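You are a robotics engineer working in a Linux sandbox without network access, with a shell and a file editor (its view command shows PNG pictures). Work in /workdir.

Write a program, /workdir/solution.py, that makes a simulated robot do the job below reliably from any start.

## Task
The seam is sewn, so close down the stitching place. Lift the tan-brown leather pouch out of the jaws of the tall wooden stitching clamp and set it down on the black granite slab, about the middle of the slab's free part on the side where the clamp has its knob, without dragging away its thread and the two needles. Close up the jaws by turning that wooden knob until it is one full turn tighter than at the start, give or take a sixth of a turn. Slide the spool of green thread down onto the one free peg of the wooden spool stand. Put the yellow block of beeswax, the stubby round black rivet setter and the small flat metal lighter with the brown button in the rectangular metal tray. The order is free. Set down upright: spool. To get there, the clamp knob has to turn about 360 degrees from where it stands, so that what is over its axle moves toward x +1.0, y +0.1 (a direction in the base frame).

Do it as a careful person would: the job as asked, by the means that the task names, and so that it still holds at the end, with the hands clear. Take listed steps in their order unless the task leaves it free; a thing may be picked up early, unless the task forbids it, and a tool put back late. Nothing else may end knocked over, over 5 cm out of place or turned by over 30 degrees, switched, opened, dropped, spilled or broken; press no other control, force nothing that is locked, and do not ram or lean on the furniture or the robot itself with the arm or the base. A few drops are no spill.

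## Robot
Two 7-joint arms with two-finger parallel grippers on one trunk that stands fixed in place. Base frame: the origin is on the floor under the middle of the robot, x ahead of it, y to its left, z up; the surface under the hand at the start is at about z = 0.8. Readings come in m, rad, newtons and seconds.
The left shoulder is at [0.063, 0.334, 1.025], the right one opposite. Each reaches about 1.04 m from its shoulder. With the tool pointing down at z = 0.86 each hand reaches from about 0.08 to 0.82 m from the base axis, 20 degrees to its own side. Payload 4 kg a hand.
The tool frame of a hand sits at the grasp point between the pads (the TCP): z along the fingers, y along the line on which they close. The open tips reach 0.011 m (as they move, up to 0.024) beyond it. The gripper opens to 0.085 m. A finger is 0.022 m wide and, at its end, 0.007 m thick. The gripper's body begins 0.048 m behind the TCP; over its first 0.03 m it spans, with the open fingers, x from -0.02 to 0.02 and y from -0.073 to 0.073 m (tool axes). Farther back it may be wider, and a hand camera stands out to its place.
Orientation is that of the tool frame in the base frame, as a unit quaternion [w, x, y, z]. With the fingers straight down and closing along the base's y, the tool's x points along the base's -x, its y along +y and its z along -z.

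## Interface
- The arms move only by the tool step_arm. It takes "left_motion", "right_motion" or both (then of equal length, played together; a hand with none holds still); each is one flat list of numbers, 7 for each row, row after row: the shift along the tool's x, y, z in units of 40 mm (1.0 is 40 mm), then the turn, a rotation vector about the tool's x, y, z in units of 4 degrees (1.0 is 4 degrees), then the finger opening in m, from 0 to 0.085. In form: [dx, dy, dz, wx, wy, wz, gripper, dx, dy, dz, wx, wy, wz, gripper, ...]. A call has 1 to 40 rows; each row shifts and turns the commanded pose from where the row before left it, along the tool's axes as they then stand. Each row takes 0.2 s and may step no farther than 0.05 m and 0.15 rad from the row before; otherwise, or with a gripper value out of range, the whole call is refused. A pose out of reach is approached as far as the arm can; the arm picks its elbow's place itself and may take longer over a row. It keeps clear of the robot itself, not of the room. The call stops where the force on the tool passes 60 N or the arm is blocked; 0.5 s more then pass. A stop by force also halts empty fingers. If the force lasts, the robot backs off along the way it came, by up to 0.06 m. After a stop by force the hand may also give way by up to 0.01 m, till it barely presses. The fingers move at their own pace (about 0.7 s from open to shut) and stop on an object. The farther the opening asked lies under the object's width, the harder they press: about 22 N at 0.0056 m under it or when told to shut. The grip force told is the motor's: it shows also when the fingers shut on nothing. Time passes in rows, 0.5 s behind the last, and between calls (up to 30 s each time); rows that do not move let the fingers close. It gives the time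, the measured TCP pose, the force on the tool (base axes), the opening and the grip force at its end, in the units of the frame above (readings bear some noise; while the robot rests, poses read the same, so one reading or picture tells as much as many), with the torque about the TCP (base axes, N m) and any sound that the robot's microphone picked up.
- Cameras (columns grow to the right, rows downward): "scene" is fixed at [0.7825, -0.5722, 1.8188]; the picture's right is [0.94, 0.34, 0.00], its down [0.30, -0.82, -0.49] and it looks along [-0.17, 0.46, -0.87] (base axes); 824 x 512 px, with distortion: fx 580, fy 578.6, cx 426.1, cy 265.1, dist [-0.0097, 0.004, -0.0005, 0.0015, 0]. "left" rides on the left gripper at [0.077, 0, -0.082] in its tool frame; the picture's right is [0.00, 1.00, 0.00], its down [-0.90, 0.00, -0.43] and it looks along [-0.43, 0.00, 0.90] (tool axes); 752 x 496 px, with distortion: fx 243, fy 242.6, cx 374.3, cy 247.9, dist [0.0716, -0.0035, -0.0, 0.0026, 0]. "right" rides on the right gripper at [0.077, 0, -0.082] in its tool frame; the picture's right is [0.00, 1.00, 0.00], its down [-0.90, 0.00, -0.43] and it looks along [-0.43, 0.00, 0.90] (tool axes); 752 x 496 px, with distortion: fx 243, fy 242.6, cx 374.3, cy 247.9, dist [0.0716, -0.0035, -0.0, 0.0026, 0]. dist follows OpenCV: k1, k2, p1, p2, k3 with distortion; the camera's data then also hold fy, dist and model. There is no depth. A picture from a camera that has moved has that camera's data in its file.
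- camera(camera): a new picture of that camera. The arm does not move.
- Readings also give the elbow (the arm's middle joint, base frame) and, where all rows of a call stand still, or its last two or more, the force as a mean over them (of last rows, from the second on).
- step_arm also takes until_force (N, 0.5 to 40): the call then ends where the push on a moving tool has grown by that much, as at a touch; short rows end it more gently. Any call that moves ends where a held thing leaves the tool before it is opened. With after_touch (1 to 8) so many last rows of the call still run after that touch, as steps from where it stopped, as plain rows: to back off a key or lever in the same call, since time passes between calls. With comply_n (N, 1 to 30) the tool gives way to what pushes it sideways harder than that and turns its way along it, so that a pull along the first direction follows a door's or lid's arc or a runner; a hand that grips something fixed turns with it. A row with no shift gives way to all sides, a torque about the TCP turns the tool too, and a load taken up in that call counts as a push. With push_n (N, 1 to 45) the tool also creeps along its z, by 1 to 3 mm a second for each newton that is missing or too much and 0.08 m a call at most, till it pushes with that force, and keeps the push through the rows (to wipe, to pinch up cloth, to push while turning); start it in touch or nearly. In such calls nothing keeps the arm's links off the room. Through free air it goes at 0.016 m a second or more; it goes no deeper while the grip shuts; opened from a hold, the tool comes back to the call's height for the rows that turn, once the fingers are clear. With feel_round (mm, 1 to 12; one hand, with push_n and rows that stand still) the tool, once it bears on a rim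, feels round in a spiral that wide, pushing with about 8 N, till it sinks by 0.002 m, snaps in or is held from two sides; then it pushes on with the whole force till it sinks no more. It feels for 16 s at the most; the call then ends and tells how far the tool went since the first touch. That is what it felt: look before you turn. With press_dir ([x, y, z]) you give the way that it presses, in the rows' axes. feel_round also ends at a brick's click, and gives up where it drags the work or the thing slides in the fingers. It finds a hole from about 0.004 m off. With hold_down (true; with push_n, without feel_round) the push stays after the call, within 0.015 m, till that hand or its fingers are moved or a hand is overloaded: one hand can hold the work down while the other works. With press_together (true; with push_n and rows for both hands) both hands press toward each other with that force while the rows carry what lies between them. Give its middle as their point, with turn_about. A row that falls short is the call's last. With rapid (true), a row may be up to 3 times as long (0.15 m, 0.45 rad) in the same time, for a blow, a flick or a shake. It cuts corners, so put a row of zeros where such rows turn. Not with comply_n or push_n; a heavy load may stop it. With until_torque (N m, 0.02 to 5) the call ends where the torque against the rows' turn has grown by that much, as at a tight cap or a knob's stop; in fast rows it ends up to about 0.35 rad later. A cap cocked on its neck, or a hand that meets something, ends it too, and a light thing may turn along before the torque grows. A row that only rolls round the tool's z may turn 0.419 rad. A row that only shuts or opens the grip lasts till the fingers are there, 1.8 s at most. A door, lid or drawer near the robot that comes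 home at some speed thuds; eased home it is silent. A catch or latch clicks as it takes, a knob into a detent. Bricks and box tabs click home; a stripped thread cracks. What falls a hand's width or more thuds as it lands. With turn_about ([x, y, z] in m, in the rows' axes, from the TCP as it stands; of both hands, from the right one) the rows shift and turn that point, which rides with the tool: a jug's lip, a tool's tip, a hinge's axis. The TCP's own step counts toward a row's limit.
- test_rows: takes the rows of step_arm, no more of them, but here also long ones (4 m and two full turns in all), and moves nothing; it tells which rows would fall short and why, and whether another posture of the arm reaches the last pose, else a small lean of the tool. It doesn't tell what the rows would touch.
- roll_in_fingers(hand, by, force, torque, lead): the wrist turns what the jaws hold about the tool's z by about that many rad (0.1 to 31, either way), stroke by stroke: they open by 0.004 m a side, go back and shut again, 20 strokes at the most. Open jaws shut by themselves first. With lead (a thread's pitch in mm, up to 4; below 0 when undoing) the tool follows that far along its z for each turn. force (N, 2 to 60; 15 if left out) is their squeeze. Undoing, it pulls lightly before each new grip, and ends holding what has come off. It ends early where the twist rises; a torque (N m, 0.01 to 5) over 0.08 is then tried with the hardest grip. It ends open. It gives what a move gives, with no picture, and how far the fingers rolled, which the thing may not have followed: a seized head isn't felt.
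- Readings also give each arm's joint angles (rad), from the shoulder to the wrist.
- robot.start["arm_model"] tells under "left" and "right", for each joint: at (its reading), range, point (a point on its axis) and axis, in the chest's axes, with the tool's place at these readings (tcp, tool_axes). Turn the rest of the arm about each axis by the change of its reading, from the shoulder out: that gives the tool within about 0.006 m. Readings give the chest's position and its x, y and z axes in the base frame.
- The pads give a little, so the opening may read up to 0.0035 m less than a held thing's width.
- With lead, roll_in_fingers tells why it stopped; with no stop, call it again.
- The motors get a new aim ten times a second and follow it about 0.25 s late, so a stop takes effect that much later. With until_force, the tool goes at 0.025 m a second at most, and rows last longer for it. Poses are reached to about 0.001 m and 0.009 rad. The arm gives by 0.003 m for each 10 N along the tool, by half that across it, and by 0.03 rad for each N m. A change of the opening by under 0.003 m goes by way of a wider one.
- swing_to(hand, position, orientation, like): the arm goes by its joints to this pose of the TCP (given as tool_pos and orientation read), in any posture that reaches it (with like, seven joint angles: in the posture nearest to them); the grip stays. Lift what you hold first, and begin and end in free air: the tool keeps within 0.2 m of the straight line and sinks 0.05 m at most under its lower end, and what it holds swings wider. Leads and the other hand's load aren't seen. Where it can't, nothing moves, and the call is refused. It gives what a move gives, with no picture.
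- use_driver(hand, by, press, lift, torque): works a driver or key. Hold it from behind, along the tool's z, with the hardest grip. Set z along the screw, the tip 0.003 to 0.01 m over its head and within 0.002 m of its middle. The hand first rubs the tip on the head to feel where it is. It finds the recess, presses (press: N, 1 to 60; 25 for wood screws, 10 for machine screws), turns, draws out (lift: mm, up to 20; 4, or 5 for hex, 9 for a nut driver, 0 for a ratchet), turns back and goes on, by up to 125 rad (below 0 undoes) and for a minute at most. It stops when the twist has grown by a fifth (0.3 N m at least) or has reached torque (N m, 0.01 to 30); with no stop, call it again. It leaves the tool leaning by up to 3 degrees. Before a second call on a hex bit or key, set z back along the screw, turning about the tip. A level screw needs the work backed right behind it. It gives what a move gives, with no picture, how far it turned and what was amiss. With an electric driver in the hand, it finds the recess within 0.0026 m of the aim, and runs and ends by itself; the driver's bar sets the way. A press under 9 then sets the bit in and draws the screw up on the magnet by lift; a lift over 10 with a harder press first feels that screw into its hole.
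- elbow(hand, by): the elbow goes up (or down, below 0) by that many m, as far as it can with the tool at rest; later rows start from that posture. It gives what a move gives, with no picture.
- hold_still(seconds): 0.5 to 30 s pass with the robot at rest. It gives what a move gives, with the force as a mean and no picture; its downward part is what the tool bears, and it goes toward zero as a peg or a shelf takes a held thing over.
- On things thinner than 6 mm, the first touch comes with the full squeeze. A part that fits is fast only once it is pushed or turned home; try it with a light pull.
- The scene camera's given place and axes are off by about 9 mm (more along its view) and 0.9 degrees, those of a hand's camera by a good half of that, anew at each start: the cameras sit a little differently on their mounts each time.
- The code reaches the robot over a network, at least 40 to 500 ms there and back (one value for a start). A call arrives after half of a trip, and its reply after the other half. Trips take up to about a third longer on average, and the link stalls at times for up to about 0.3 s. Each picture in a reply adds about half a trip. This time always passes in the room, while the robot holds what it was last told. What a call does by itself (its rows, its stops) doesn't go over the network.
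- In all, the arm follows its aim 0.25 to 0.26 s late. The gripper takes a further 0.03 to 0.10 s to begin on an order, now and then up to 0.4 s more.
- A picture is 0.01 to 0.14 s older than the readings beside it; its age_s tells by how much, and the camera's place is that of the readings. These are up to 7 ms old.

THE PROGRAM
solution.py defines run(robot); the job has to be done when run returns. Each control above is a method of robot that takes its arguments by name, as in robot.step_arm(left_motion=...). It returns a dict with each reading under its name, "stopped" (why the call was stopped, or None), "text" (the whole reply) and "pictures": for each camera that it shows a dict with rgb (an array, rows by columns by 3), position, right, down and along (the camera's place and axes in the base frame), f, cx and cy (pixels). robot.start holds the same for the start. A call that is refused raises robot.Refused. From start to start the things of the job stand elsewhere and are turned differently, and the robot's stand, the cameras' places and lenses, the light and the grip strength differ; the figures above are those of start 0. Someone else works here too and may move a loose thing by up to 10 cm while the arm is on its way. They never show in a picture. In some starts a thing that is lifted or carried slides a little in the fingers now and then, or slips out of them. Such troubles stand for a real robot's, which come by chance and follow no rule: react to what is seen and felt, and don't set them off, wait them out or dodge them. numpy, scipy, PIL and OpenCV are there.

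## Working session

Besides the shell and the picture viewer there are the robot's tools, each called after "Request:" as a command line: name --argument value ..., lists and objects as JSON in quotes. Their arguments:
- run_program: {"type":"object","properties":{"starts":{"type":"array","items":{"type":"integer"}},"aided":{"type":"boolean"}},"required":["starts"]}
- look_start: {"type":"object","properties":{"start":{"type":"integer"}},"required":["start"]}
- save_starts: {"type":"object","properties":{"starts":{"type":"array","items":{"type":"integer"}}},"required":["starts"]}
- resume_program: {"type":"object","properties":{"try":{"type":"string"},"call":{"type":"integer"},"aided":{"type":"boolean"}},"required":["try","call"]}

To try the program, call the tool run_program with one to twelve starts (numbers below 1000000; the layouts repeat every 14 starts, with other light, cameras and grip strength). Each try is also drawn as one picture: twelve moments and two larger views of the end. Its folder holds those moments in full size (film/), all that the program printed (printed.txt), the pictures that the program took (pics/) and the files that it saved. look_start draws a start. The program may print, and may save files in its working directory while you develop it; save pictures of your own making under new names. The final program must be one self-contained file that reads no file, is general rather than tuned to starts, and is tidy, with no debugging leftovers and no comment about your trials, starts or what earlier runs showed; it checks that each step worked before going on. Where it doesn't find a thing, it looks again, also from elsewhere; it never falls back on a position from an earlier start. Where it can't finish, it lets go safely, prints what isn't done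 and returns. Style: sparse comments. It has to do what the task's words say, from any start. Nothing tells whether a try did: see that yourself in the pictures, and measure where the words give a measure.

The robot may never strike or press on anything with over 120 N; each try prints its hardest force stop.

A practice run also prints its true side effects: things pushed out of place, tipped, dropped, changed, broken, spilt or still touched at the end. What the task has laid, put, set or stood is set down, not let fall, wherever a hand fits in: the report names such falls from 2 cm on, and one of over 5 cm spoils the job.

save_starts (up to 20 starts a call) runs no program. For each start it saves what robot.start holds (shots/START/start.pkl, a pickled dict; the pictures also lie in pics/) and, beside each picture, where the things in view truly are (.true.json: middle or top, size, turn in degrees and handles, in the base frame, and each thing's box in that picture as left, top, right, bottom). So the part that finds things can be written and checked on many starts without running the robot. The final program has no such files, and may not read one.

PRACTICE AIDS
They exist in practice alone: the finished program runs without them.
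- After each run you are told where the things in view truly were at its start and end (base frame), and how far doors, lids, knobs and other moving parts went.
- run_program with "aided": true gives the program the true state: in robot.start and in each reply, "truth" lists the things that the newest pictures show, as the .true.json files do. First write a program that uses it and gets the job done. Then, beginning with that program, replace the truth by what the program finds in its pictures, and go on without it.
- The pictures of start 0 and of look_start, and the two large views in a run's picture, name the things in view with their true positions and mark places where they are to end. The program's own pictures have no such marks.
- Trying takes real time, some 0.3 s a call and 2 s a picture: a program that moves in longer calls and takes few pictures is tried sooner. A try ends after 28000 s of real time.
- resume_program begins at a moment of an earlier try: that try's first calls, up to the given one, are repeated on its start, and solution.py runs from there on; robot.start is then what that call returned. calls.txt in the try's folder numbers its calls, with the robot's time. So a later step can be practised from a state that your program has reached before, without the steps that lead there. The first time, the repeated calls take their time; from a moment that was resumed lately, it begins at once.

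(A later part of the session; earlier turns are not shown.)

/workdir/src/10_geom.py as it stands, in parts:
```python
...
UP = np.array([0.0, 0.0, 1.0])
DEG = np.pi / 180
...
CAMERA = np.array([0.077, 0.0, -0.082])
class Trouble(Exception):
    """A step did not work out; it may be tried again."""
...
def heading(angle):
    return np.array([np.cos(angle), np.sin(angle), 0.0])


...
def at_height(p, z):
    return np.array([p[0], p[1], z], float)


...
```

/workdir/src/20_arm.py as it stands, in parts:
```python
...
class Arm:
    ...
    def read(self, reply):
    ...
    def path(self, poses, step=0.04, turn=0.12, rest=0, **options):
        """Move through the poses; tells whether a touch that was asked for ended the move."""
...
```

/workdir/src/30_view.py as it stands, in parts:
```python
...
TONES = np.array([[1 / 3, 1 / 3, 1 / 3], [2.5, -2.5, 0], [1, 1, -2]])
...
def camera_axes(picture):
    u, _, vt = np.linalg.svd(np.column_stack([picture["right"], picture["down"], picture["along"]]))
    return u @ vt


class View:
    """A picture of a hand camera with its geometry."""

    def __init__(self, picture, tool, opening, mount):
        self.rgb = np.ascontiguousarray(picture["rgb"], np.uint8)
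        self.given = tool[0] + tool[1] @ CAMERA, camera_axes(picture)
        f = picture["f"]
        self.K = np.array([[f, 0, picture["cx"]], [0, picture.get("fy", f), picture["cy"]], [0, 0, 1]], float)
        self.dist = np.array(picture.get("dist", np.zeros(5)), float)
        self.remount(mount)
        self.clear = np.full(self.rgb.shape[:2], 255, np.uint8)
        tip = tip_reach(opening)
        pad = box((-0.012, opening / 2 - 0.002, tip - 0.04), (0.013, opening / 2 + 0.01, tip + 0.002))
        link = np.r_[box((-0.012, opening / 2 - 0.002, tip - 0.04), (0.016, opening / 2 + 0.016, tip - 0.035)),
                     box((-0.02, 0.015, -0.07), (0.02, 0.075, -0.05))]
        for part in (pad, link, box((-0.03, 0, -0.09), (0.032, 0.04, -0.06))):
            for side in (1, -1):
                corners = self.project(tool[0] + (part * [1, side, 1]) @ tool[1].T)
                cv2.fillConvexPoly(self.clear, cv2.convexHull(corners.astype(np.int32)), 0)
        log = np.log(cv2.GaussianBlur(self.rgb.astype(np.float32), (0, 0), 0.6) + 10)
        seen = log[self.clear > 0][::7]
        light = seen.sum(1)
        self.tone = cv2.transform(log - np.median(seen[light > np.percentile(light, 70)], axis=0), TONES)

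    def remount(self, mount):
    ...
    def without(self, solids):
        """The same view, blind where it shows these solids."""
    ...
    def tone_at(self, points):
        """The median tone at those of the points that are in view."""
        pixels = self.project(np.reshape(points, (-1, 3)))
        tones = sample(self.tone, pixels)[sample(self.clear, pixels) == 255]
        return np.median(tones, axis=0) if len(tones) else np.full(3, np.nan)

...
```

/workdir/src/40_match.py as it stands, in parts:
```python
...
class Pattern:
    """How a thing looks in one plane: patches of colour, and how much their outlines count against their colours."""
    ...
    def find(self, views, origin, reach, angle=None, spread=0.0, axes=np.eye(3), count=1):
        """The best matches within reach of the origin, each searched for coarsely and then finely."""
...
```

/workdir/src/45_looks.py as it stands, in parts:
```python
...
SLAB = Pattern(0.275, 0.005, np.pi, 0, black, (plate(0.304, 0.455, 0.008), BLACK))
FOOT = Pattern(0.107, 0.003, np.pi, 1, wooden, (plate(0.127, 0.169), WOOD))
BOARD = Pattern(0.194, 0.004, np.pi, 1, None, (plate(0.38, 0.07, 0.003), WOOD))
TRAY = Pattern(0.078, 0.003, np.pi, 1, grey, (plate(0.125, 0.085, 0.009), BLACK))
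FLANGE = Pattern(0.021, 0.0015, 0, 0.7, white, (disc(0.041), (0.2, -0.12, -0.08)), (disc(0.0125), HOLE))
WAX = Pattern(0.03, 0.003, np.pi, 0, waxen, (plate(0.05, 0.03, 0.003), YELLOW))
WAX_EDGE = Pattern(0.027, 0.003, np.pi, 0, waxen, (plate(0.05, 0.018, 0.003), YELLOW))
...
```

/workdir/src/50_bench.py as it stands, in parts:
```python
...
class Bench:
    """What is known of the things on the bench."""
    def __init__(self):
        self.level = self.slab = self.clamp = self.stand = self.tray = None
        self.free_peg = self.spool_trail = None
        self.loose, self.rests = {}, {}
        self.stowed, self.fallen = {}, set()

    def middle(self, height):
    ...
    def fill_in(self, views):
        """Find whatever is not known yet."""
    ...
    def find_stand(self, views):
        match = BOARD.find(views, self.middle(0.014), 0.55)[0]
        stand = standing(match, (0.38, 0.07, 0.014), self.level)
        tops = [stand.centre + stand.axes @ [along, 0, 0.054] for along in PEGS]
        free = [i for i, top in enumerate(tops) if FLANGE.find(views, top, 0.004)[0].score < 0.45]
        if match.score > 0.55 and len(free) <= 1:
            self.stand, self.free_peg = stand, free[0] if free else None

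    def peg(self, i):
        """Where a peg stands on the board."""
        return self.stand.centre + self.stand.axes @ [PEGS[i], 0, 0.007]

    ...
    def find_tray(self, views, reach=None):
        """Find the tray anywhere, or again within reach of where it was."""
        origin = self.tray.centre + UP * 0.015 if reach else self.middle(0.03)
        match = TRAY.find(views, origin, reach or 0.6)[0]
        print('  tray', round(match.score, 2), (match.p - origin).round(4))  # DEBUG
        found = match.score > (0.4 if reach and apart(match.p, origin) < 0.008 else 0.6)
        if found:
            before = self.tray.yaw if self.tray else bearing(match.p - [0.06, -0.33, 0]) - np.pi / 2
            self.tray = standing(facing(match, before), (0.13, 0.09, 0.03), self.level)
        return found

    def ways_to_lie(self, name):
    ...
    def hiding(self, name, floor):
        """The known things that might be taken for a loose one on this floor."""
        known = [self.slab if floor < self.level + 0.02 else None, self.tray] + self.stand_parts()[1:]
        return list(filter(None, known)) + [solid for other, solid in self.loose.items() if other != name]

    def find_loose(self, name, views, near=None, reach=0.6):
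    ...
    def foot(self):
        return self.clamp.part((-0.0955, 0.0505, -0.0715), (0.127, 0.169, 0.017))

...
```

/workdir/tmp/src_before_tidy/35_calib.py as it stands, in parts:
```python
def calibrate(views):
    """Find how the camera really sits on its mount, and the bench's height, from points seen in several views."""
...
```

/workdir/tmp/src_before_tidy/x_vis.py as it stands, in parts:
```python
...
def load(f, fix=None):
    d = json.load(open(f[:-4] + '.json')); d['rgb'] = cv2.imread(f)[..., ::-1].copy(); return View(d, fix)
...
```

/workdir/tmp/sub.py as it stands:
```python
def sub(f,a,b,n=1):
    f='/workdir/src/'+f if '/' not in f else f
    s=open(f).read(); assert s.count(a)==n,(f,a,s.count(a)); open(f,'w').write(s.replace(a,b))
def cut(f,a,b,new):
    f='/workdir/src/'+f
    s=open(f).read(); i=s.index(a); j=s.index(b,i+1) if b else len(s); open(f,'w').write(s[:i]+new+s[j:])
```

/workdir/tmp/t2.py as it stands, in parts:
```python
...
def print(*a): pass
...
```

View /workdir/tmp/a.png

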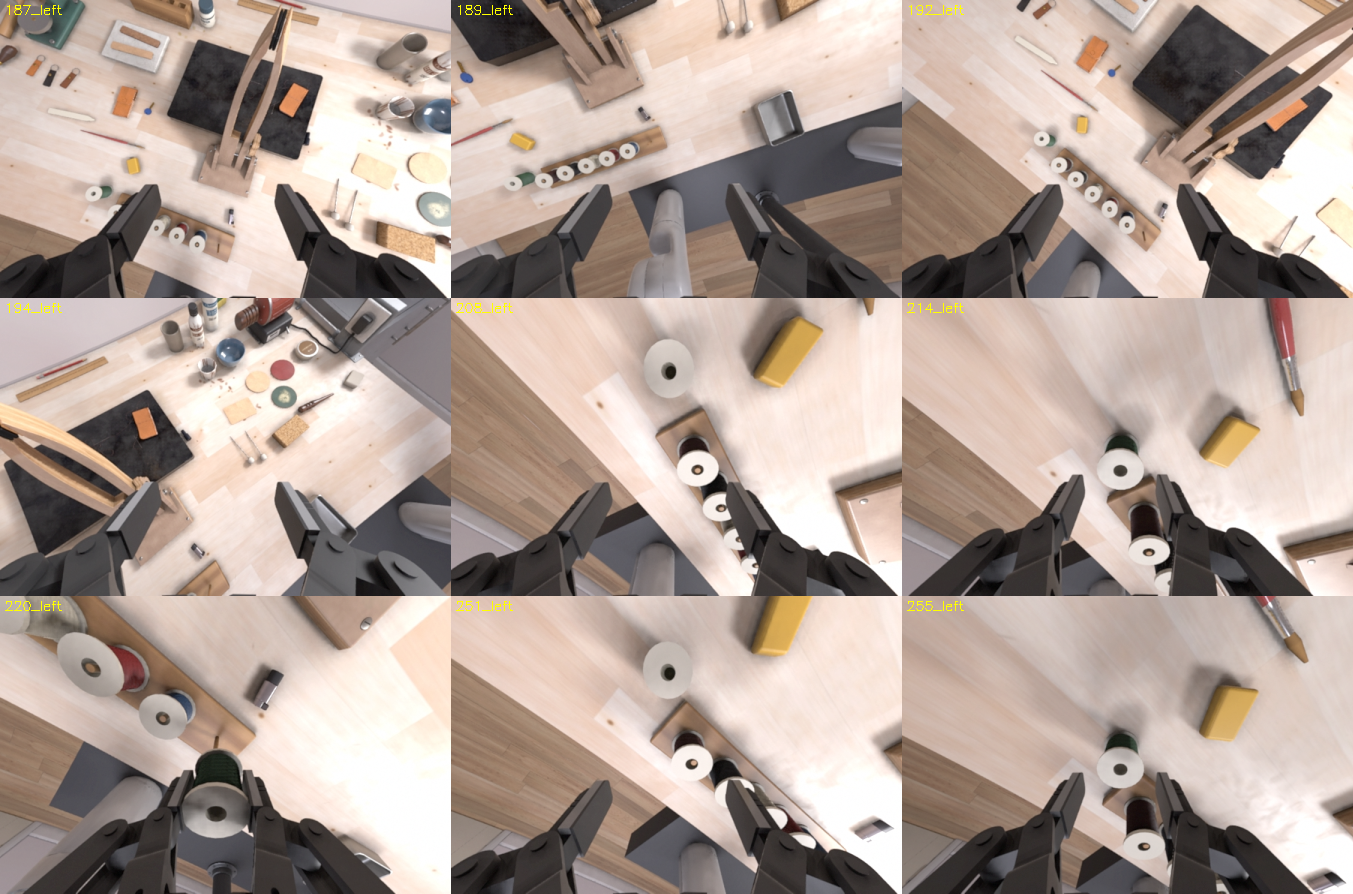

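```bash
cd /workdir && cat runs/019_start280004/pics/220_left.json; ls tmp/*.py; cat > tmp/rep.py <<'EOF'
# replay helpers: views from the pictures of a run of the final build
import glob, json, sys
from PIL import Image
src=''.join(open(f).read() for f in sorted(glob.glob('/workdir/src/[1-9]*.py')))
exec(src)
np.set_printoptions(suppress=True,precision=4,linewidth=200)
_S=None
def files(run):
    return [f for f in sorted(glob.glob(f'/workdir/runs/{run}/pics/*.png')) if '/000_' not in f and 'scene' not in f]
EOF
```

```text
{"position": [0.3628, 0.3445, 1.0018], "right": [0.6458, -0.7635, -0.0081], "down": [-0.6828, -0.5822, 0.4414], "along": [-0.3417, -0.2796, -0.8973], "f": 243.0, "cx": 374.3, "cy": 247.9, "fy": 242.6, "dist": [0.0716, -0.0035, -0.0, 0.0026, 0], "model": "radial", "age_s": 0.037}tmp/e.py
tmp/e20.py
tmp/e21.py
tmp/e22.py
tmp/e23.py
tmp/ev.py
tmp/final_v1.py
tmp/lib.py
tmp/m.py
tmp/mont.py
tmp/probe.py
tmp/sub.py
tmp/t.py
tmp/t1.py
tmp/t10.py
tmp/t11.py
tmp/t12.py
tmp/t13.py
tmp/t14.py
tmp/t2.py
tmp/t3.py
tmp/t4.py
tmp/t5.py
tmp/t6.py
tmp/t7.py
tmp/t8.py
tmp/t9.py
tmp/unused.py
```

View /workdir/runs/019_start280004/pics/220_left.png

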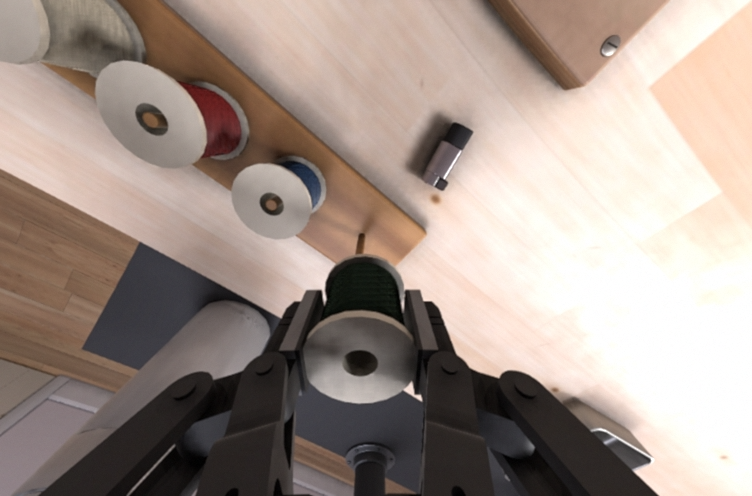

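```bash
cd /workdir && cat >> tmp/rep.py <<'EOF'
CAMAX=np.column_stack([[0,1,0],[-0.90,0,-0.43],[-0.43,0,0.90]]); _u,_,_vt=np.linalg.svd(CAMAX); CAMAX=_u@_vt
def view(f,opening=0.085,mount=np.zeros(6)):
    d=json.load(open(f[:-4]+'.json')); d['rgb']=np.array(Image.open(f).convert('RGB'))
    R=camera_axes(d)@CAMAX.T; p=np.array(d['position'])-R@CAMERA
    return View(d,(p,R),opening,mount)
def survey(run):
    fs=files(run); vs=[view(f) for f in fs[:10]]
    (ml,l1),(mr,l2)=calibrate(vs[:5]),calibrate(vs[5:])
    return fs,vs,{'left':ml,'right':mr},(l1+l2)/2
EOF
cat > tmp/t15.py <<'EOF'
exec(open('tmp/rep.py').read())
fs,vs,M,level=survey('019_start280004')
b=Bench(); b.level=level; b.fill_in(vs)
print(level,b.stand.centre,b.stand.yaw/DEG,b.free_peg,b.peg(b.free_peg))
print(b.find_loose('spool',vs))
v=view(fs[43],0.04,M['left'])
for i in range(6):
    top=b.peg(i)+UP*0.047
    m=FLANGE.find([v],top,0.006)[0]
    print(i,round(m.score,2),m.p-top,v.tone_at(top+np.array([heading(a)*0.014 for a in range(6)])))
print('saturated',(v.rgb.max(2)>=252)[v.clear>0].mean())
EOF
python tmp/t15.py
```

```text
  tray 0.87 [-0.3124 -0.1584  0.    ]
0.801871255420004 [0.3003 0.4478 0.8089] -89.88441422735353 5 [0.3006 0.2978 0.8159]
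  find spool [(0.48, [0.3199, 0.6916, 0.8489], 0, 0), (0.24, [0.3953, 0.3056, 0.8489], 0, 0)]
False
0 0.0 [-0.009 -0.009  0.   ] [nan nan nan]
1 0.0 [-0.009 -0.009  0.   ] [nan nan nan]
2 -0.0 [-0.009 -0.009  0.   ] [-0.4119  0.1101  0.0382]
3 -0.0 [-0.009 -0.009  0.   ] [-0.4675  0.1175  0.0445]
4 0.0 [ 0.009  -0.0058  0.    ] [-0.4446  0.1009  0.0189]
5 0.0 [-0.009 -0.009  0.   ] [-1.3567  0.0154  0.2721]
saturated 0.3122388654099019
```

```bash
cd /workdir && cat > tmp/t16.py <<'EOF'
exec(open('tmp/rep.py').read())
import os
runs=[os.path.basename(d) for d in sorted(glob.glob('runs/0*')) if os.path.basename(d)[:3] in('009','010','011','015','019')]
def refs(v):
    log=np.log(cv2.GaussianBlur(v.rgb.astype(np.float32),(0,0),0.6)+10)
    seen=log[v.clear>0][::7]; light=seen.sum(1)
    old=np.median(seen[light>np.percentile(light,70)],axis=0)
    ok=seen.max(1)<np.log(258)
    s2=seen[ok]; l2=s2.sum(1)
    new=np.median(s2[l2>np.percentile(l2,70)],axis=0)
    return 1-ok.mean(),TONES@old,TONES@new
for r in runs:
    out=[]
    for side in('left','right'):
        fs=[f for f in files(r) if side in f]
        R=[refs(view(f)) for f in fs]
        sat=np.array([x[0] for x in R]); old=np.array([x[1] for x in R]); new=np.array([x[2] for x in R])
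        m=np.median(new,0)
        out.append(f"{side[0]} sat {np.median(sat):.2f}/{sat.max():.2f} red {m[1]:.2f} old {(old[:,1]-m[1]).min():.2f}..{(old[:,1]-m[1]).max():.2f} new {(new[:,1]-m[1]).min():.2f}..{(new[:,1]-m[1]).max():.2f} dL {(new[:,0]-old[:,0]).min():.2f}")
    print(r[9:].ljust(7),' | '.join(out),flush=True)
EOF
time python tmp/t16.py
```

```text
14      l sat 0.00/0.00 red 0.11 old -0.02..0.06 new -0.02..0.06 dL -0.00 | r sat 0.00/0.06 red 0.27 old -0.10..0.02 new -0.10..0.02 dL -0.01
17      l sat 0.00/0.00 red 0.15 old -0.03..0.08 new -0.03..0.08 dL -0.00 | r sat 0.00/0.00 red 0.30 old -0.04..0.10 new -0.04..0.10 dL -0.00
25      l sat 0.00/0.00 red 0.30 old -0.05..0.09 new -0.05..0.09 dL -0.00 | r sat 0.00/0.00 red 0.22 old -0.02..0.01 new -0.02..0.01 dL 0.00
28      l sat 0.00/0.00 red 0.28 old -0.05..0.05 new -0.05..0.05 dL -0.00 | r sat 0.00/0.00 red 0.27 old -0.05..0.07 new -0.05..0.07 dL -0.00
29      l sat 0.00/0.00 red 0.19 old -0.03..0.04 new -0.03..0.04 dL -0.00 | r sat 0.00/0.00 red 0.15 old -0.02..0.07 new -0.02..0.07 dL 0.00
30      l sat 0.00/0.00 red 0.17 old -0.02..0.08 new -0.02..0.08 dL -0.00 | r sat 0.00/0.00 red 0.11 old -0.01..0.09 new -0.01..0.09 dL -0.00
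32      l sat 0.00/0.00 red 0.13 old -0.07..0.06 new -0.07..0.06 dL 0.00 | r sat 0.00/0.00 red 0.19 old -0.03..0.03 new -0.03..0.03 dL -0.00
34      l sat 0.00/0.29 red 0.17 old -0.07..0.05 new -0.05..0.09 dL -0.15 | r sat 0.00/0.00 red 0.19 old -0.07..0.01 new -0.07..0.01 dL -0.00
36      l sat 0.00/0.00 red 0.09 old -0.09..0.03 new -0.09..0.03 dL -0.00 | r sat 0.00/0.00 red 0.17 old -0.06..0.02 new -0.06..0.02 dL -0.00
37      l sat 0.00/0.00 red 0.27 old -0.07..0.07 new -0.07..0.07 dL -0.00 | r sat 0.00/0.00 red 0.33 old -0.12..0.03 new -0.12..0.03 dL 0.00
39      l sat 0.00/0.00 red 0.16 old -0.06..0.05 new -0.06..0.05 dL -0.00 | r sat 0.00/0.00 red 0.19 old -0.03..0.02 new -0.03..0.02 dL -0.00
42      l sat 0.00/0.00 red 0.19 old -0.02..0.05 new -0.02..0.05 dL -0.00 | r sat 0.00/0.00 red 0.30 old -0.03..0.09 new -0.03..0.09 dL -0.00
43      l sat 0.00/0.00 red 0.18 old -0.04..0.03 new -0.04..0.03 dL -0.00 | r sat 0.00/0.00 red 0.14 old -0.04..0.03 new -0.04..0.03 dL -0.00
44      l sat 0.00/0.00 red 0.25 old -0.02..0.06 new -0.02..0.06 dL -0.00 | r sat 0.00/0.03 red 0.41 old -0.12..0.01 new -0.11..0.01 dL -0.02
45      l sat 0.00/0.00 red 0.15 old -0.05..0.05 new -0.05..0.05 dL -0.00 | r sat 0.00/0.00 red 0.14 old -0.04..0.06 new -0.04..0.06 dL 0.00
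47      l sat 0.00/0.00 red 0.19 old -0.02..0.06 new -0.02..0.06 dL -0.00 | r sat 0.00/0.04 red 0.24 old -0.06..0.07 new -0.06..0.07 dL -0.03
48      l sat 0.00/0.00 red 0.22 old -0.07..0.05 new -0.07..0.05 dL -0.00 | r sat 0.00/0.00 red 0.16 old -0.02..0.06 new -0.02..0.06 dL -0.00
49      l sat 0.00/0.00 red 0.26 old -0.06..0.06 new -0.06..0.06 dL -0.00 | r sat 0.00/0.00 red 0.18 old -0.01..0.08 new -0.01..0.08 dL -0.00
51      l sat 0.00/0.00 red 0.16 old -0.05..0.05 new -0.05..0.05 dL -0.00 | r sat 0.00/0.00 red 0.23 old -0.08..0.04 new -0.08..0.04 dL -0.00
52      l sat 0.00/0.00 red 0.15 old -0.04..0.06 new -0.04..0.06 dL -0.00 | r sat 0.00/0.00 red 0.44 old -0.07..0.06 new -0.07..0.06 dL -0.00
53      l sat 0.00/0.00 red 0.30 old -0.07..0.07 new -0.07..0.07 dL -0.00 | r sat 0.00/0.00 red 0.24 old -0.03..0.02 new -0.03..0.02 dL -0.00
54      l sat 0.00/0.00 red 0.26 old -0.02..0.04 new -0.02..0.04 dL -0.00 | r sat 0.00/0.00 red 0.23 old -0.02..0.11 new -0.02..0.11 dL -0.00
55      l sat 0.00/0.00 red 0.27 old -0.05..0.03 new -0.05..0.03 dL -0.00 | r sat 0.00/0.00 red 0.22 old -0.03..0.07 new -0.03..0.07 dL -0.00
140000  l sat 0.00/0.00 red 0.19 old -0.02..0.06 new -0.02..0.06 dL -0.00 | r sat 0.00/0.00 red 0.28 old -0.09..0.06 new -0.09..0.06 dL 0.00
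140001  l sat 0.00/0.00 red 0.20 old -0.03..0.03 new -0.03..0.03 dL -0.00 | r sat 0.00/0.00 red 0.26 old -0.09..0.08 new -0.09..0.08 dL -0.00
140002  l sat 0.00/0.00 red 0.22 old -0.03..0.07 new -0.03..0.07 dL 0.00 | r sat 0.00/0.00 red 0.18 old -0.03..0.06 new -0.03..0.06 dL -0.00
140003  l sat 0.00/0.00 red 0.24 old -0.05..0.08 new -0.05..0.08 dL -0.00 | r sat 0.00/0.00 red 0.34 old -0.09..0.02 new -0.09..0.02 dL -0.00
140005  l sat 0.00/0.00 red 0.16 old -0.04..0.04 new -0.04..0.04 dL -0.00 | r sat 0.00/0.00 red 0.26 old -0.05..0.03 new -0.05..0.03 dL -0.00
140006  l sat 0.00/0.00 red 0.22 old -0.05..0.05 new -0.05..0.05 dL -0.00 | r sat 0.00/0.00 red 0.22 old -0.03..0.03 new -0.03..0.03 dL -0.00
140007  l sat 0.00/0.00 red 0.22 old -0.04..0.06 new -0.04..0.06 dL -0.00 | r sat 0.00/0.00 red 0.16 old -0.02..0.07 new -0.02..0.07 dL -0.00
140008  l sat 0.00/0.00 red 0.23 old -0.07..0.07 new -0.07..0.07 dL -0.00 | r sat 0.00/0.04 red 0.27 old -0.08..0.02 new -0.08..0.02 dL -0.02
140009  l sat 0.00/0.00 red 0.09 old -0.05..0.06 new -0.05..0.06 dL -0.00 | r sat 0.00/0.00 red 0.20 old -0.04..0.05 new -0.04..0.05 dL 0.00
140011  l sat 0.00/0.00 red 0.19 old -0.09..0.05 new -0.09..0.05 dL -0.00 | r sat 0.00/0.00 red 0.23 old -0.04..0.02 new -0.04..0.02 dL 0.00
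140012  l sat 0.00/0.01 red 0.25 old -0.02..0.06 new -0.02..0.06 dL -0.00 | r sat 0.00/0.01 red 0.34 old -0.04..0.07 new -0.04..0.07 dL -0.01
140013  l sat 0.00/0.00 red 0.38 old -0.06..0.06 new -0.06..0.06 dL -0.00 | r sat 0.00/0.30 red 0.47 old -0.11..0.07 new -0.05..0.07 dL -0.10
280000  l sat 0.00/0.01 red 0.11 old -0.03..0.03 new -0.03..0.03 dL -0.00 | r sat 0.00/0.00 red 0.22 old -0.09..0.03 new -0.09..0.03 dL -0.00
280001  l sat 0.00/0.00 red 0.20 old -0.04..0.03 new -0.04..0.03 dL -0.00 | r sat 0.00/0.00 red 0.26 old -0.04..0.04 new -0.04..0.04 dL 0.00
280002  l sat 0.00/0.00 red 0.14 old -0.03..0.07 new -0.03..0.07 dL 0.00 | r sat 0.00/0.00 red 0.27 old -0.03..0.14 new -0.03..0.14 dL -0.00
280003  l sat 0.00/0.00 red 0.27 old -0.04..0.06 new -0.04..0.06 dL -0.00 | r sat 0.00/0.00 red 0.26 old -0.08..0.07 new -0.08..0.07 dL 0.00
280004  l sat 0.18/0.74 red 0.26 old -0.26..0.05 new -0.08..0.17 dL -0.41 | r sat 0.00/0.00 red 0.26 old -0.05..0.03 new -0.05..0.03 dL -0.00
280005  l sat 0.00/0.01 red 0.09 old -0.06..0.03 new -0.06..0.03 dL -0.00 | r sat 0.00/0.00 red 0.17 old -0.03..0.06 new -0.03..0.06 dL -0.00
280006  l sat 0.00/0.00 red 0.14 old -0.08..0.05 new -0.08..0.05 dL -0.00 | r sat 0.00/0.00 red 0.26 old -0.02..0.06 new -0.02..0.06 dL -0.00
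280007  l sat 0.00/0.00 red 0.19 old -0.04..0.06 new -0.04..0.06 dL -0.00 | r sat 0.00/0.00 red 0.19 old -0.05..0.02 new -0.05..0.02 dL -0.00
280008  l sat 0.00/0.00 red 0.25 old -0.07..0.06 new -0.07..0.06 dL -0.00 | r sat 0.00/0.00 red 0.22 old -0.07..0.03 new -0.07..0.03 dL 0.00
280010  l sat 0.00/0.24 red 0.26 old -0.08..0.03 new -0.08..0.07 dL -0.13 | r sat 0.00/0.05 red 0.32 old -0.04..0.01 new -0.04..0.01 dL -0.02
280011  l sat 0.00/0.00 red 0.41 old -0.07..0.06 new -0.07..0.06 dL -0.00 | r sat 0.00/0.00 red 0.25 old -0.01..0.02 new -0.01..0.02 dL 0.00
280012  l sat 0.00/0.00 red 0.28 old -0.02..0.04 new -0.02..0.04 dL 0.00 | r sat 0.00/0.00 red 0.34 old -0.07..0.05 new -0.07..0.05 dL -0.00
real	3m59.753s
user	3m21.046s
sys	0m29.996s
```

```bash
cd /workdir && grep -n -e 'stand = None' -e 'tray = None' -e 'is None' -e 'FLANGE' -e 'bench.tray and' src/[4-7]*.py | cut -c1-170; python - <<'EOF'
exec(open('/workdir/tmp/sub.py').read())
sub('30_view.py','''        log = np.log(cv2.GaussianBlur(self.rgb.astype(np.float32), (0, 0), 0.6) + 10)
        seen = log[self.clear > 0][::7]
        light = seen.sum(1)
        self.tone = cv2.transform(log - np.median(seen[light > np.percentile(light, 70)], axis=0), TONES)
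''','''        tone = cv2.transform(np.log(cv2.GaussianBlur(self.rgb.astype(np.float32), (0, 0), 0.6) + 10), TONES)
        self.tone = tone - bench_tone(tone[self.clear > 0][::7], self.rgb[self.clear > 0][::7])
''')
sub('30_view.py','''class View:''','''def bench_tone(tones, rgb):
    """The bench is the brightest large thing in view; pixels that are burnt out tell nothing of its colour."""
    light = tones[:, 0]
    bright = np.percentile(light, 70)
    sound = (light >= min(bright, np.log(205))) & (rgb.max(1) < 248)
    return np.float32([np.median(light[light >= bright]), *np.median(tones[sound, 1:], axis=0)])


class View:''')
EOF
cat > tmp/t16.py <<'EOF'
exec(open('tmp/rep.py').read())
for r,side in [('019_start280004','left'),('010_start34','left'),('015_start140013','right'),('019_start280010','left'),('019_start280002','right'),('011_start54','right')]:
    out=[]
    for f in [f for f in files(r) if side in f]:
        v=view(f); tone=cv2.transform(np.log(cv2.GaussianBlur(v.rgb.astype(np.float32), (0, 0), 0.6) + 10), TONES)
        out.append(np.r_[(v.rgb.max(2)>=248)[v.clear>0].mean(),(tone-v.tone)[0,0]])
    out=np.array(out); m=np.median(out,0)
    print(r,'median',m,'min',(out-m).min(0),'max',(out-m).max(0))
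    print(out[np.argsort(-out[:,0])[:4]])
EOF
python tmp/t16.py; python tmp/t15.py
```

```text
src/40_match.py:103:        if angle is None:
src/45_looks.py:47:FLANGE = Pattern(0.021, 0.0015, 0, 0.7, white, (disc(0.041), (0.2, -0.12, -0.08)), (disc(0.0125), HOLE))
src/45_looks.py:80:    "spool": [Rest(FLANGE, 0.047, 0.58, (0.041, 0.041, 0.047),
src/50_bench.py:14:        self.level = self.slab = self.clamp = self.stand = self.tray = None
src/50_bench.py:24:        if self.slab is None:
src/50_bench.py:26:        if self.slab and self.clamp is None:
src/50_bench.py:28:        if self.stand is None:
src/50_bench.py:30:        if self.tray is None:
src/50_bench.py:58:        free = [i for i, top in enumerate(tops) if FLANGE.find(views, top, 0.004)[0].score < 0.45]
src/50_bench.py:70:        shifts = [match.p - top for top in tops for match in FLANGE.find([view], top, 0.006) if match.score > 0.5]
src/50_bench.py:122:                origin = at_height(self.middle(0) if near is None else near, floor + rest.plane)
src/50_bench.py:157:        if self.stand is None:
src/50_bench.py:166:        if self.clamp is None:
src/60_hands.py:32:        return arm.room(p, R, self.bench.solids() if solids is None else solids, self.bench.level, **hand)
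src/60_hands.py:51:            return 5 * rise + (apart(p0, p) if via is None else apart(p0, via) + apart(via, p) + 0.01)
src/60_hands.py:104:            if self.bench.level is None:
src/60_hands.py:115:            if self.bench.level is None:
src/60_hands.py:128:            missing = [name for name in wanted if getattr(self.bench, name) is None]
src/60_hands.py:131:            if places is None:
src/60_hands.py:141:            for axes in ([] if R is None else [R]) + leans:
src/60_hands.py:210:            if bench.tray and bench.tray.distance(before) < 0.03:
src/60_hands.py:219:                if grasp is None:
src/70_job.py:16:        print('level', bench.level, 'knob', bench.clamp.centre.round(4), round(bench.clamp.yaw / DEG, 1), 'peg', bench.stand and bench.peg(bench.free_peg
src/70_job.py:153:        if arm is None:
src/70_job.py:200:        if bench.free_peg is None and "spool" in bench.loose:
src/70_job.py:201:            bench.stand = None
src/70_job.py:203:        if bench.free_peg is None:
src/70_job.py:210:            bench.stand = None
src/70_job.py:220:        match = FLANGE.find([arm.look()], top, 0.008)[0]
src/70_job.py:223:            bench.stand = None
src/70_job.py:258:        bench.tray = None
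src/70_job.py:271:        if pose is None:
019_start280004 median [0.1857 5.469  0.2379 0.1976] min [-0.1823 -0.2078 -0.0533 -0.1458] max [0.5591 0.1094 0.0824 0.0985]
[[0.7448 5.5784 0.2783 0.2861]
 [0.4279 5.5176 0.2914 0.2962]
 [0.4118 5.5455 0.2543 0.2222]
 [0.4115 5.5644 0.2768 0.2352]]
010_start34 median [0.0017 5.3327 0.1538 0.1695] min [-0.0017 -0.2121 -0.0486 -0.0508] max [0.2894 0.2005 0.1002 0.1151]
[[0.2911 5.5332 0.254  0.2847]
 [0.1589 5.4938 0.1538 0.1933]
 [0.1009 5.4816 0.1361 0.1689]
 [0.0961 5.4199 0.1616 0.1748]]
015_start140013 median [0.0009 5.1094 0.4389 0.3932] min [-0.0009 -0.1532 -0.0467 -0.032 ] max [0.3079 0.3371 0.0335 0.0417]
[[0.3088 5.4465 0.3922 0.3612]
 [0.1047 5.3916 0.4016 0.3661]
 [0.0801 5.3819 0.4052 0.3693]
 [0.0707 5.3745 0.405  0.37  ]]
019_start280010 median [0.     5.2871 0.2261 0.1378] min [-0.     -0.1446 -0.0518 -0.052 ] max [0.25   0.2242 0.085  0.0919]
[[0.25   5.5113 0.3111 0.2297]
 [0.022  5.3662 0.2168 0.1257]
 [0.011  5.3444 0.213  0.1279]
 [0.0092 5.4406 0.1845 0.1064]]
019_start280002 median [0.     4.9094 0.271  0.2555] min [ 0.     -0.118  -0.0298 -0.1259] max [0.     0.1585 0.1379 0.1548]
[[0.     4.9456 0.2862 0.2771]
 [0.     5.0129 0.3093 0.3048]
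 [0.     5.01   0.3055 0.2982]
 [0.     4.9211 0.3124 0.3023]]
011_start54 median [0.     5.1234 0.2121 0.1861] min [ 0.     -0.1494 -0.0289 -0.0348] max [0.003  0.1462 0.1297 0.1398]
[[0.003  5.2645 0.2352 0.2193]
 [0.0009 5.2514 0.2068 0.1923]
 [0.0002 5.2475 0.2276 0.2062]
 [0.0002 5.2696 0.2612 0.2273]]
  tray 0.87 [-0.3124 -0.1584  0.    ]
0.801871255420004 [0.3003 0.4478 0.8089] -89.88454555006282 5 [0.3006 0.2978 0.8159]
  find spool [(0.48, [0.3199, 0.6916, 0.8489], 0, 0), (0.24, [0.3953, 0.3056, 0.8489], 0, 0)]
False
0 0.0 [-0.009 -0.009  0.   ] [nan nan nan]
1 0.0 [-0.009 -0.009  0.   ] [nan nan nan]
2 0.04 [ 0.0006 -0.0012  0.    ] [-0.4116 -0.094  -0.0615]
3 0.7 [-0.0008  0.0016  0.    ] [-0.4672 -0.0865 -0.0552]
4 0.73 [-0.001   0.0013  0.    ] [-0.4443 -0.1031 -0.0809]
5 0.01 [-0.009   0.0012  0.    ] [-1.3564 -0.1887  0.1724]
saturated 0.3122388654099019
```

Request:
save_starts --starts '[1000,1001,1002,1003,1004,1005,1006,1007,1008,1009,1010,1011,1012,1013,1014,1015,1016,1017,1018,1019]'

```text
shots/1000: start.pkl, pics/000_scene.true.json, pics/000_right.true.json, pics/000_left.true.json
shots/1001: start.pkl, pics/000_scene.true.json, pics/000_right.true.json, pics/000_left.true.json
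shots/1002: start.pkl, pics/000_scene.true.json, pics/000_right.true.json, pics/000_left.true.json
shots/1003: start.pkl, pics/000_scene.true.json, pics/000_right.true.json, pics/000_left.true.json
shots/1004: start.pkl, pics/000_scene.true.json, pics/000_right.true.json, pics/000_left.true.json
shots/1005: start.pkl, pics/000_scene.true.json, pics/000_right.true.json, pics/000_left.true.json
shots/1006: start.pkl, pics/000_scene.true.json, pics/000_right.true.json, pics/000_left.true.json
shots/1007: start.pkl, pics/000_scene.true.json, pics/000_right.true.json, pics/000_left.true.json
shots/1008: start.pkl, pics/000_scene.true.json, pics/000_right.true.json, pics/000_left.true.json
shots/1009: start.pkl, pics/000_scene.true.json, pics/000_right.true.json, pics/000_left.true.json
shots/1010: start.pkl, pics/000_scene.true.json, pics/000_right.true.json, pics/000_left.true.json
shots/1011: start.pkl, pics/000_scene.true.json, pics/000_right.true.json, pics/000_left.true.json
shots/1012: start.pkl, pics/000_scene.true.json, pics/000_right.true.json, pics/000_left.true.json
shots/1013: start.pkl, pics/000_scene.true.json, pics/000_right.true.json, pics/000_left.true.json
shots/1014: start.pkl, pics/000_scene.true.json, pics/000_right.true.json, pics/000_left.true.json
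shots/1015: start.pkl, pics/000_scene.true.json, pics/000_right.true.json, pics/000_left.true.json
shots/1016: start.pkl, pics/000_scene.true.json, pics/000_right.true.json, pics/000_left.true.json
shots/1017: start.pkl, pics/000_scene.true.json, pics/000_right.true.json, pics/000_left.true.json
shots/1018: start.pkl, pics/000_scene.true.json, pics/000_right.true.json, pics/000_left.true.json
shots/1019: start.pkl, pics/000_scene.true.json, pics/000_right.true.json, pics/000_left.true.json
```

```bash
cd /workdir && python - <<'EOF'
exec(open('/workdir/tmp/sub.py').read())
sub('50_bench.py','''        self.stowed, self.fallen = {}, set()
''','''        self.stowed, self.fallen, self.doubted = {}, set(), set()

    def knows(self, part):
        return getattr(self, part) is not None and part not in self.doubted

    def doubt(self, part, why):
        """Have a part looked for anew; till it is found, the hands keep clear of its old place."""
        self.doubted.add(part)
        return Trouble(why)
''')
sub('50_bench.py','''        if self.stand is None:
            self.find_stand(views)
        if self.tray is None:
''','''        if not self.knows("stand"):
            self.find_stand(views)
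        if not self.knows("tray"):
''')
sub('50_bench.py','''            self.stand, self.free_peg = stand, free[0] if free else None
''','''            self.stand, self.free_peg = stand, free[0] if free else None
            self.doubted.discard("stand")
''')
sub('50_bench.py','''(0.13, 0.09, 0.03), self.level)
''','''(0.13, 0.09, 0.03), self.level)
            self.doubted.discard("tray")
''')
sub('60_hands.py','if getattr(self.bench, name) is None]','if not self.bench.knows(name)]')
sub('70_job.py','''            bench.stand = None
            raise Trouble("no free peg is seen")''','''            raise bench.doubt("stand", "no free peg is seen")''')
sub('70_job.py','''            bench.stand = None
            raise Trouble("the spool stand is not where it was")''','''            raise bench.doubt("stand", "the spool stand is not where it was")''')
sub('70_job.py','''            bench.stand = None
            raise Trouble("the spool is not seen on its peg")''','''            raise bench.doubt("stand", "the spool is not seen on its peg")''')
sub('70_job.py','''        bench.tray = None
        raise Trouble("the tray is not where it was")''','''        raise bench.doubt("tray", "the tray is not where it was")''')
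sub('45_looks.py','''WAX = Pattern(0.03,''','''PEGGED = Pattern(0.021, 0.0015, 0, 0.7, None, *FLANGE.patches)
WAX = Pattern(0.03,''')
EOF
cat > tmp/t17.py <<'EOF'
exec(open('tmp/rep.py').read())
import os,pickle
cv2.setNumThreads(1)
_p=print
def print(*a,**k): pass
runs=[os.path.basename(d) for d in sorted(glob.glob('runs/0*')) if os.path.basename(d)[:3] in sys.argv[2].split(',')]
k=int(sys.argv[1])
for r in runs[k::2]:
    fs,vs,M,level=survey(r)
    b=Bench(); b.level=level; b.fill_in(vs)
    s=f"{r[9:]:7s} lv {level:.4f} slab {SLAB.find(vs,b.slab.centre+UP*0.015,0.01,b.slab.yaw)[0].score:.2f}"
    s+=f" foot {FOOT.find([v.without([b.slab]) for v in vs],at_height(b.foot().centre,level+0.017),0.006,b.clamp.yaw)[0].score:.2f}"
    s+=f" board {BOARD.find(vs,b.stand.centre+UP*0.007,0.006,b.stand.yaw)[0].score:.2f} tray {TRAY.find(vs,b.tray.centre+UP*0.015,0.006,b.tray.yaw)[0].score:.2f}"
    for P in (FLANGE,PEGGED):
        sc=[P.find(vs,b.peg(i)+UP*0.047,0.004)[0].score for i in range(6)]; e=sc.pop(b.free_peg)
        s+=f" fl {min(sc):.2f}/{e:.2f}"
    for n in ("setter", "lighter", "wax", "spool"):
        ok=b.find_loose(n,vs)
        s+=f" {n[:3]} "+(f"{b.rests[n].pattern.find([v.without(b.hiding(n,level)) for v in vs],at_height(b.loose[n].centre,level+b.rests[n].plane),0.003,b.loose[n].yaw)[0].score:.2f}" if ok else 'MISS')
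    _p(s,flush=True)
EOF
(OMP_NUM_THREADS=1 python tmp/t17.py 0 009,010,011,015,019 > tmp/o0.txt 2>&1 &  OMP_NUM_THREADS=1 python tmp/t17.py 1 009,010,011,015,019 > tmp/o1.txt 2>&1; wait); cat tmp/o0.txt tmp/o1.txt | sort -n
```

```text
Still running in the background as job /tmp/bash_jobs.1000/080b9a344e2f (pid 7931).
```

```bash
cd /workdir; cat /tmp/bash_jobs.1000/080b9a344e2f/rc 2>/dev/null; pgrep -af t17.py; cat tmp/o0.txt tmp/o1.txt | sort -n
```

```text
0
14      lv 0.8014 slab 0.54 foot 0.53 board 0.99 tray 0.89 fl 0.84/0.00 fl 0.84/0.07 set 0.66 lig 0.55 wax 0.87 spo 0.76
17      lv 0.8013 slab 0.65 foot 0.52 board 0.94 tray 0.83 fl 0.84/0.00 fl 0.84/0.07 set 0.67 lig 0.61 wax 0.84 spo 0.74
25      lv 0.8004 slab 0.67 foot 0.51 board 0.79 tray 0.90 fl 0.81/0.00 fl 0.81/0.08 set 0.75 lig 0.59 wax 0.73 spo 0.82
28      lv 0.8015 slab 0.53 foot 0.54 board 1.00 tray 0.91 fl 0.86/0.00 fl 0.86/0.06 set 0.67 lig 0.56 wax 0.87 spo 0.76
29      lv 0.8017 slab 0.60 foot 0.54 board 1.01 tray 0.88 fl 0.85/0.00 fl 0.85/0.05 set 0.65 lig 0.63 wax 0.82 spo 0.75
30      lv 0.8016 slab 0.70 foot 0.50 board 0.79 tray 0.85 fl 0.75/0.00 fl 0.75/0.06 set 0.71 lig 0.59 wax 0.86 spo 0.73
32      lv 0.8012 slab 0.67 foot 0.51 board 0.79 tray 0.85 fl 0.80/0.00 fl 0.80/0.05 set 0.74 lig 0.60 wax 0.88 spo MISS
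34      lv 0.8016 slab 0.63 foot 0.52 board 0.93 tray 0.91 fl 0.86/0.00 fl 0.86/0.05 set 0.76 lig 0.52 wax 0.83 spo 0.66
36      lv 0.8009 slab 0.68 foot 0.51 board 0.86 tray 0.94 fl 0.79/0.00 fl 0.79/0.06 set 0.75 lig 0.64 wax 0.76 spo 0.72
37      lv 0.8011 slab 0.63 foot 0.53 board 0.92 tray 0.91 fl 0.84/0.00 fl 0.84/0.06 set 0.75 lig 0.65 wax 0.83 spo 0.74
39      lv 0.8014 slab 0.66 foot 0.51 board 0.80 tray 0.90 fl 0.84/0.00 fl 0.84/0.07 set 0.75 lig 0.56 wax 0.72 spo 0.78
42      lv 0.8015 slab 0.56 foot 0.56 board 1.01 tray 0.92 fl 0.88/0.00 fl 0.88/0.07 set 0.67 lig 0.60 wax 0.87 spo 0.76
43      lv 0.8016 slab 0.59 foot 0.52 board 0.99 tray 0.84 fl 0.84/0.00 fl 0.84/0.05 set 0.69 lig 0.52 wax 0.81 spo 0.79
44      lv 0.8016 slab 0.66 foot 0.53 board 0.83 tray 0.88 fl 0.79/0.00 fl 0.79/0.07 set 0.72 lig 0.67 wax 0.87 spo 0.78
45      lv 0.8020 slab 0.65 foot 0.53 board 0.93 tray 0.88 fl 0.82/0.00 fl 0.82/0.06 set 0.68 lig 0.61 wax 0.84 spo 0.74
47      lv 0.8019 slab 0.68 foot 0.53 board 0.88 tray 0.84 fl 0.80/0.00 fl 0.80/0.06 set 0.72 lig 0.52 wax 0.87 spo 0.77
48      lv 0.8000 slab 0.62 foot 0.57 board 0.99 tray 0.93 fl 0.89/0.00 fl 0.89/0.04 set 0.77 lig 0.67 wax 0.83 spo 0.71
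49      lv 0.8015 slab 0.63 foot 0.52 board 0.95 tray 0.92 fl 0.87/0.00 fl 0.87/0.04 set 0.74 lig 0.64 wax 0.83 spo 0.81
51      lv 0.8013 slab 0.63 foot 0.54 board 0.98 tray 0.94 fl 0.84/0.00 fl 0.84/0.06 set 0.74 lig 0.65 wax 0.85 spo 0.69
52      lv 0.8012 slab 0.62 foot 0.50 board 0.97 tray 0.93 fl 0.82/0.00 fl 0.82/0.06 set 0.70 lig 0.65 wax 0.86 spo 0.61
53      lv 0.8012 slab 0.67 foot 0.50 board 0.79 tray 0.90 fl 0.81/0.00 fl 0.81/0.07 set 0.73 lig 0.54 wax 0.74 spo 0.79
54      lv 0.8017 slab 0.67 foot 0.50 board 0.79 tray 0.87 fl 0.72/0.00 fl 0.72/0.07 set 0.73 lig 0.60 wax 0.81 spo 0.76
55      lv 0.8016 slab 0.63 foot 0.51 board 0.97 tray 0.88 fl 0.85/0.00 fl 0.85/0.05 set 0.76 lig 0.59 wax 0.90 spo 0.81
140000  lv 0.8017 slab 0.55 foot 0.53 board 1.01 tray 0.90 fl 0.89/0.00 fl 0.89/0.07 set 0.65 lig 0.53 wax 0.87 spo 0.79
140001  lv 0.8015 slab 0.59 foot 0.52 board 0.99 tray 0.90 fl 0.73/0.00 fl 0.73/0.02 set 0.66 lig 0.57 wax 0.79 spo 0.71
140002  lv 0.8015 slab 0.68 foot 0.54 board 0.81 tray 0.90 fl 0.78/0.00 fl 0.78/0.08 set 0.74 lig 0.66 wax 0.88 spo 0.78
140003  lv 0.8009 slab 0.64 foot 0.49 board 0.93 tray 0.86 fl 0.76/0.00 fl 0.76/0.06 set 0.69 lig 0.58 wax 0.82 spo 0.67
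140005  lv 0.8008 slab 0.65 foot 0.51 board 0.88 tray 0.78 fl 0.79/0.00 fl 0.79/0.06 set 0.75 lig 0.53 wax 0.90 spo 0.78
140006  lv 0.8019 slab 0.62 foot 0.56 board 0.96 tray 0.93 fl 0.90/0.00 fl 0.90/0.03 set 0.76 lig 0.64 wax 0.84 spo 0.74
140007  lv 0.8011 slab 0.64 foot 0.50 board 0.96 tray 0.91 fl 0.90/0.00 fl 0.90/0.03 set 0.73 lig 0.64 wax 0.83 spo 0.82
140008  lv 0.8020 slab 0.68 foot 0.52 board 0.86 tray 0.93 fl 0.81/0.00 fl 0.81/0.06 set 0.75 lig 0.59 wax 0.77 spo 0.74
140009  lv 0.8008 slab 0.63 foot 0.56 board 0.99 tray 0.94 fl 0.88/0.00 fl 0.88/0.05 set 0.76 lig 0.62 wax 0.86 spo 0.78
140011  lv 0.8014 slab 0.66 foot 0.47 board 0.80 tray 0.86 fl 0.79/0.00 fl 0.79/0.07 set 0.71 lig 0.56 wax 0.73 spo 0.73
140012  lv 0.8013 slab 0.67 foot 0.53 board 0.83 tray 0.88 fl 0.82/0.00 fl 0.82/0.06 set 0.74 lig 0.66 wax 0.81 spo 0.86
140013  lv 0.8013 slab 0.61 foot 0.52 board 0.92 tray 0.90 fl 0.78/0.00 fl 0.78/0.07 set 0.72 lig 0.59 wax 0.85 spo 0.73
280000  lv 0.8012 slab 0.54 foot 0.55 board 1.00 tray 0.93 fl 0.86/0.00 fl 0.86/0.07 set 0.70 lig 0.60 wax 0.88 spo 0.77
280001  lv 0.8015 slab 0.60 foot 0.54 board 1.00 tray 0.84 fl 0.82/0.00 fl 0.82/0.02 set 0.64 lig 0.56 wax 0.81 spo 0.77
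280002  lv 0.8011 slab 0.66 foot 0.54 board 0.82 tray 0.86 fl 0.81/0.00 fl 0.81/0.08 set 0.73 lig 0.63 wax 0.88 spo 0.85
280003  lv 0.8006 slab 0.62 foot 0.52 board 0.95 tray 0.86 fl 0.86/0.00 fl 0.86/0.07 set 0.69 lig 0.65 wax 0.83 spo 0.78
280004  lv 0.8019 slab 0.66 foot 0.50 board 0.81 tray 0.87 fl 0.81/0.00 fl 0.81/0.08 set 0.73 lig 0.60 wax 0.87 spo MISS
280005  lv 0.8007 slab 0.67 foot 0.53 board 0.87 tray 0.83 fl 0.83/0.00 fl 0.83/0.08 set 0.78 lig 0.54 wax 0.91 spo 0.68
280006  lv 0.8016 slab 0.64 foot 0.52 board 0.96 tray 0.91 fl 0.88/0.00 fl 0.88/0.04 set 0.74 lig 0.57 wax 0.84 spo 0.67
280007  lv 0.8013 slab 0.63 foot 0.49 board 0.98 tray 0.94 fl 0.83/0.00 fl 0.83/0.05 set 0.71 lig 0.60 wax 0.82 spo 0.72
280008  lv 0.8014 slab 0.63 foot 0.46 board 0.86 tray 0.91 fl 0.72/0.00 fl 0.72/0.06 set 0.73 lig MISS wax 0.75 spo 0.63
280010  lv 0.8017 slab 0.62 foot 0.53 board 0.99 tray 0.88 fl 0.86/0.00 fl 0.86/0.06 set 0.74 lig 0.65 wax 0.88 spo 0.68
280011  lv 0.8019 slab 0.66 foot 0.52 board 0.80 tray 0.90 fl 0.83/0.00 fl 0.83/0.06 set 0.76 lig 0.65 wax 0.71 spo 0.84
280012  lv 0.8017 slab 0.67 foot 0.50 board 0.81 tray 0.87 fl 0.79/0.00 fl 0.79/0.08 set 0.73 lig 0.59 wax 0.82 spo 0.77
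```

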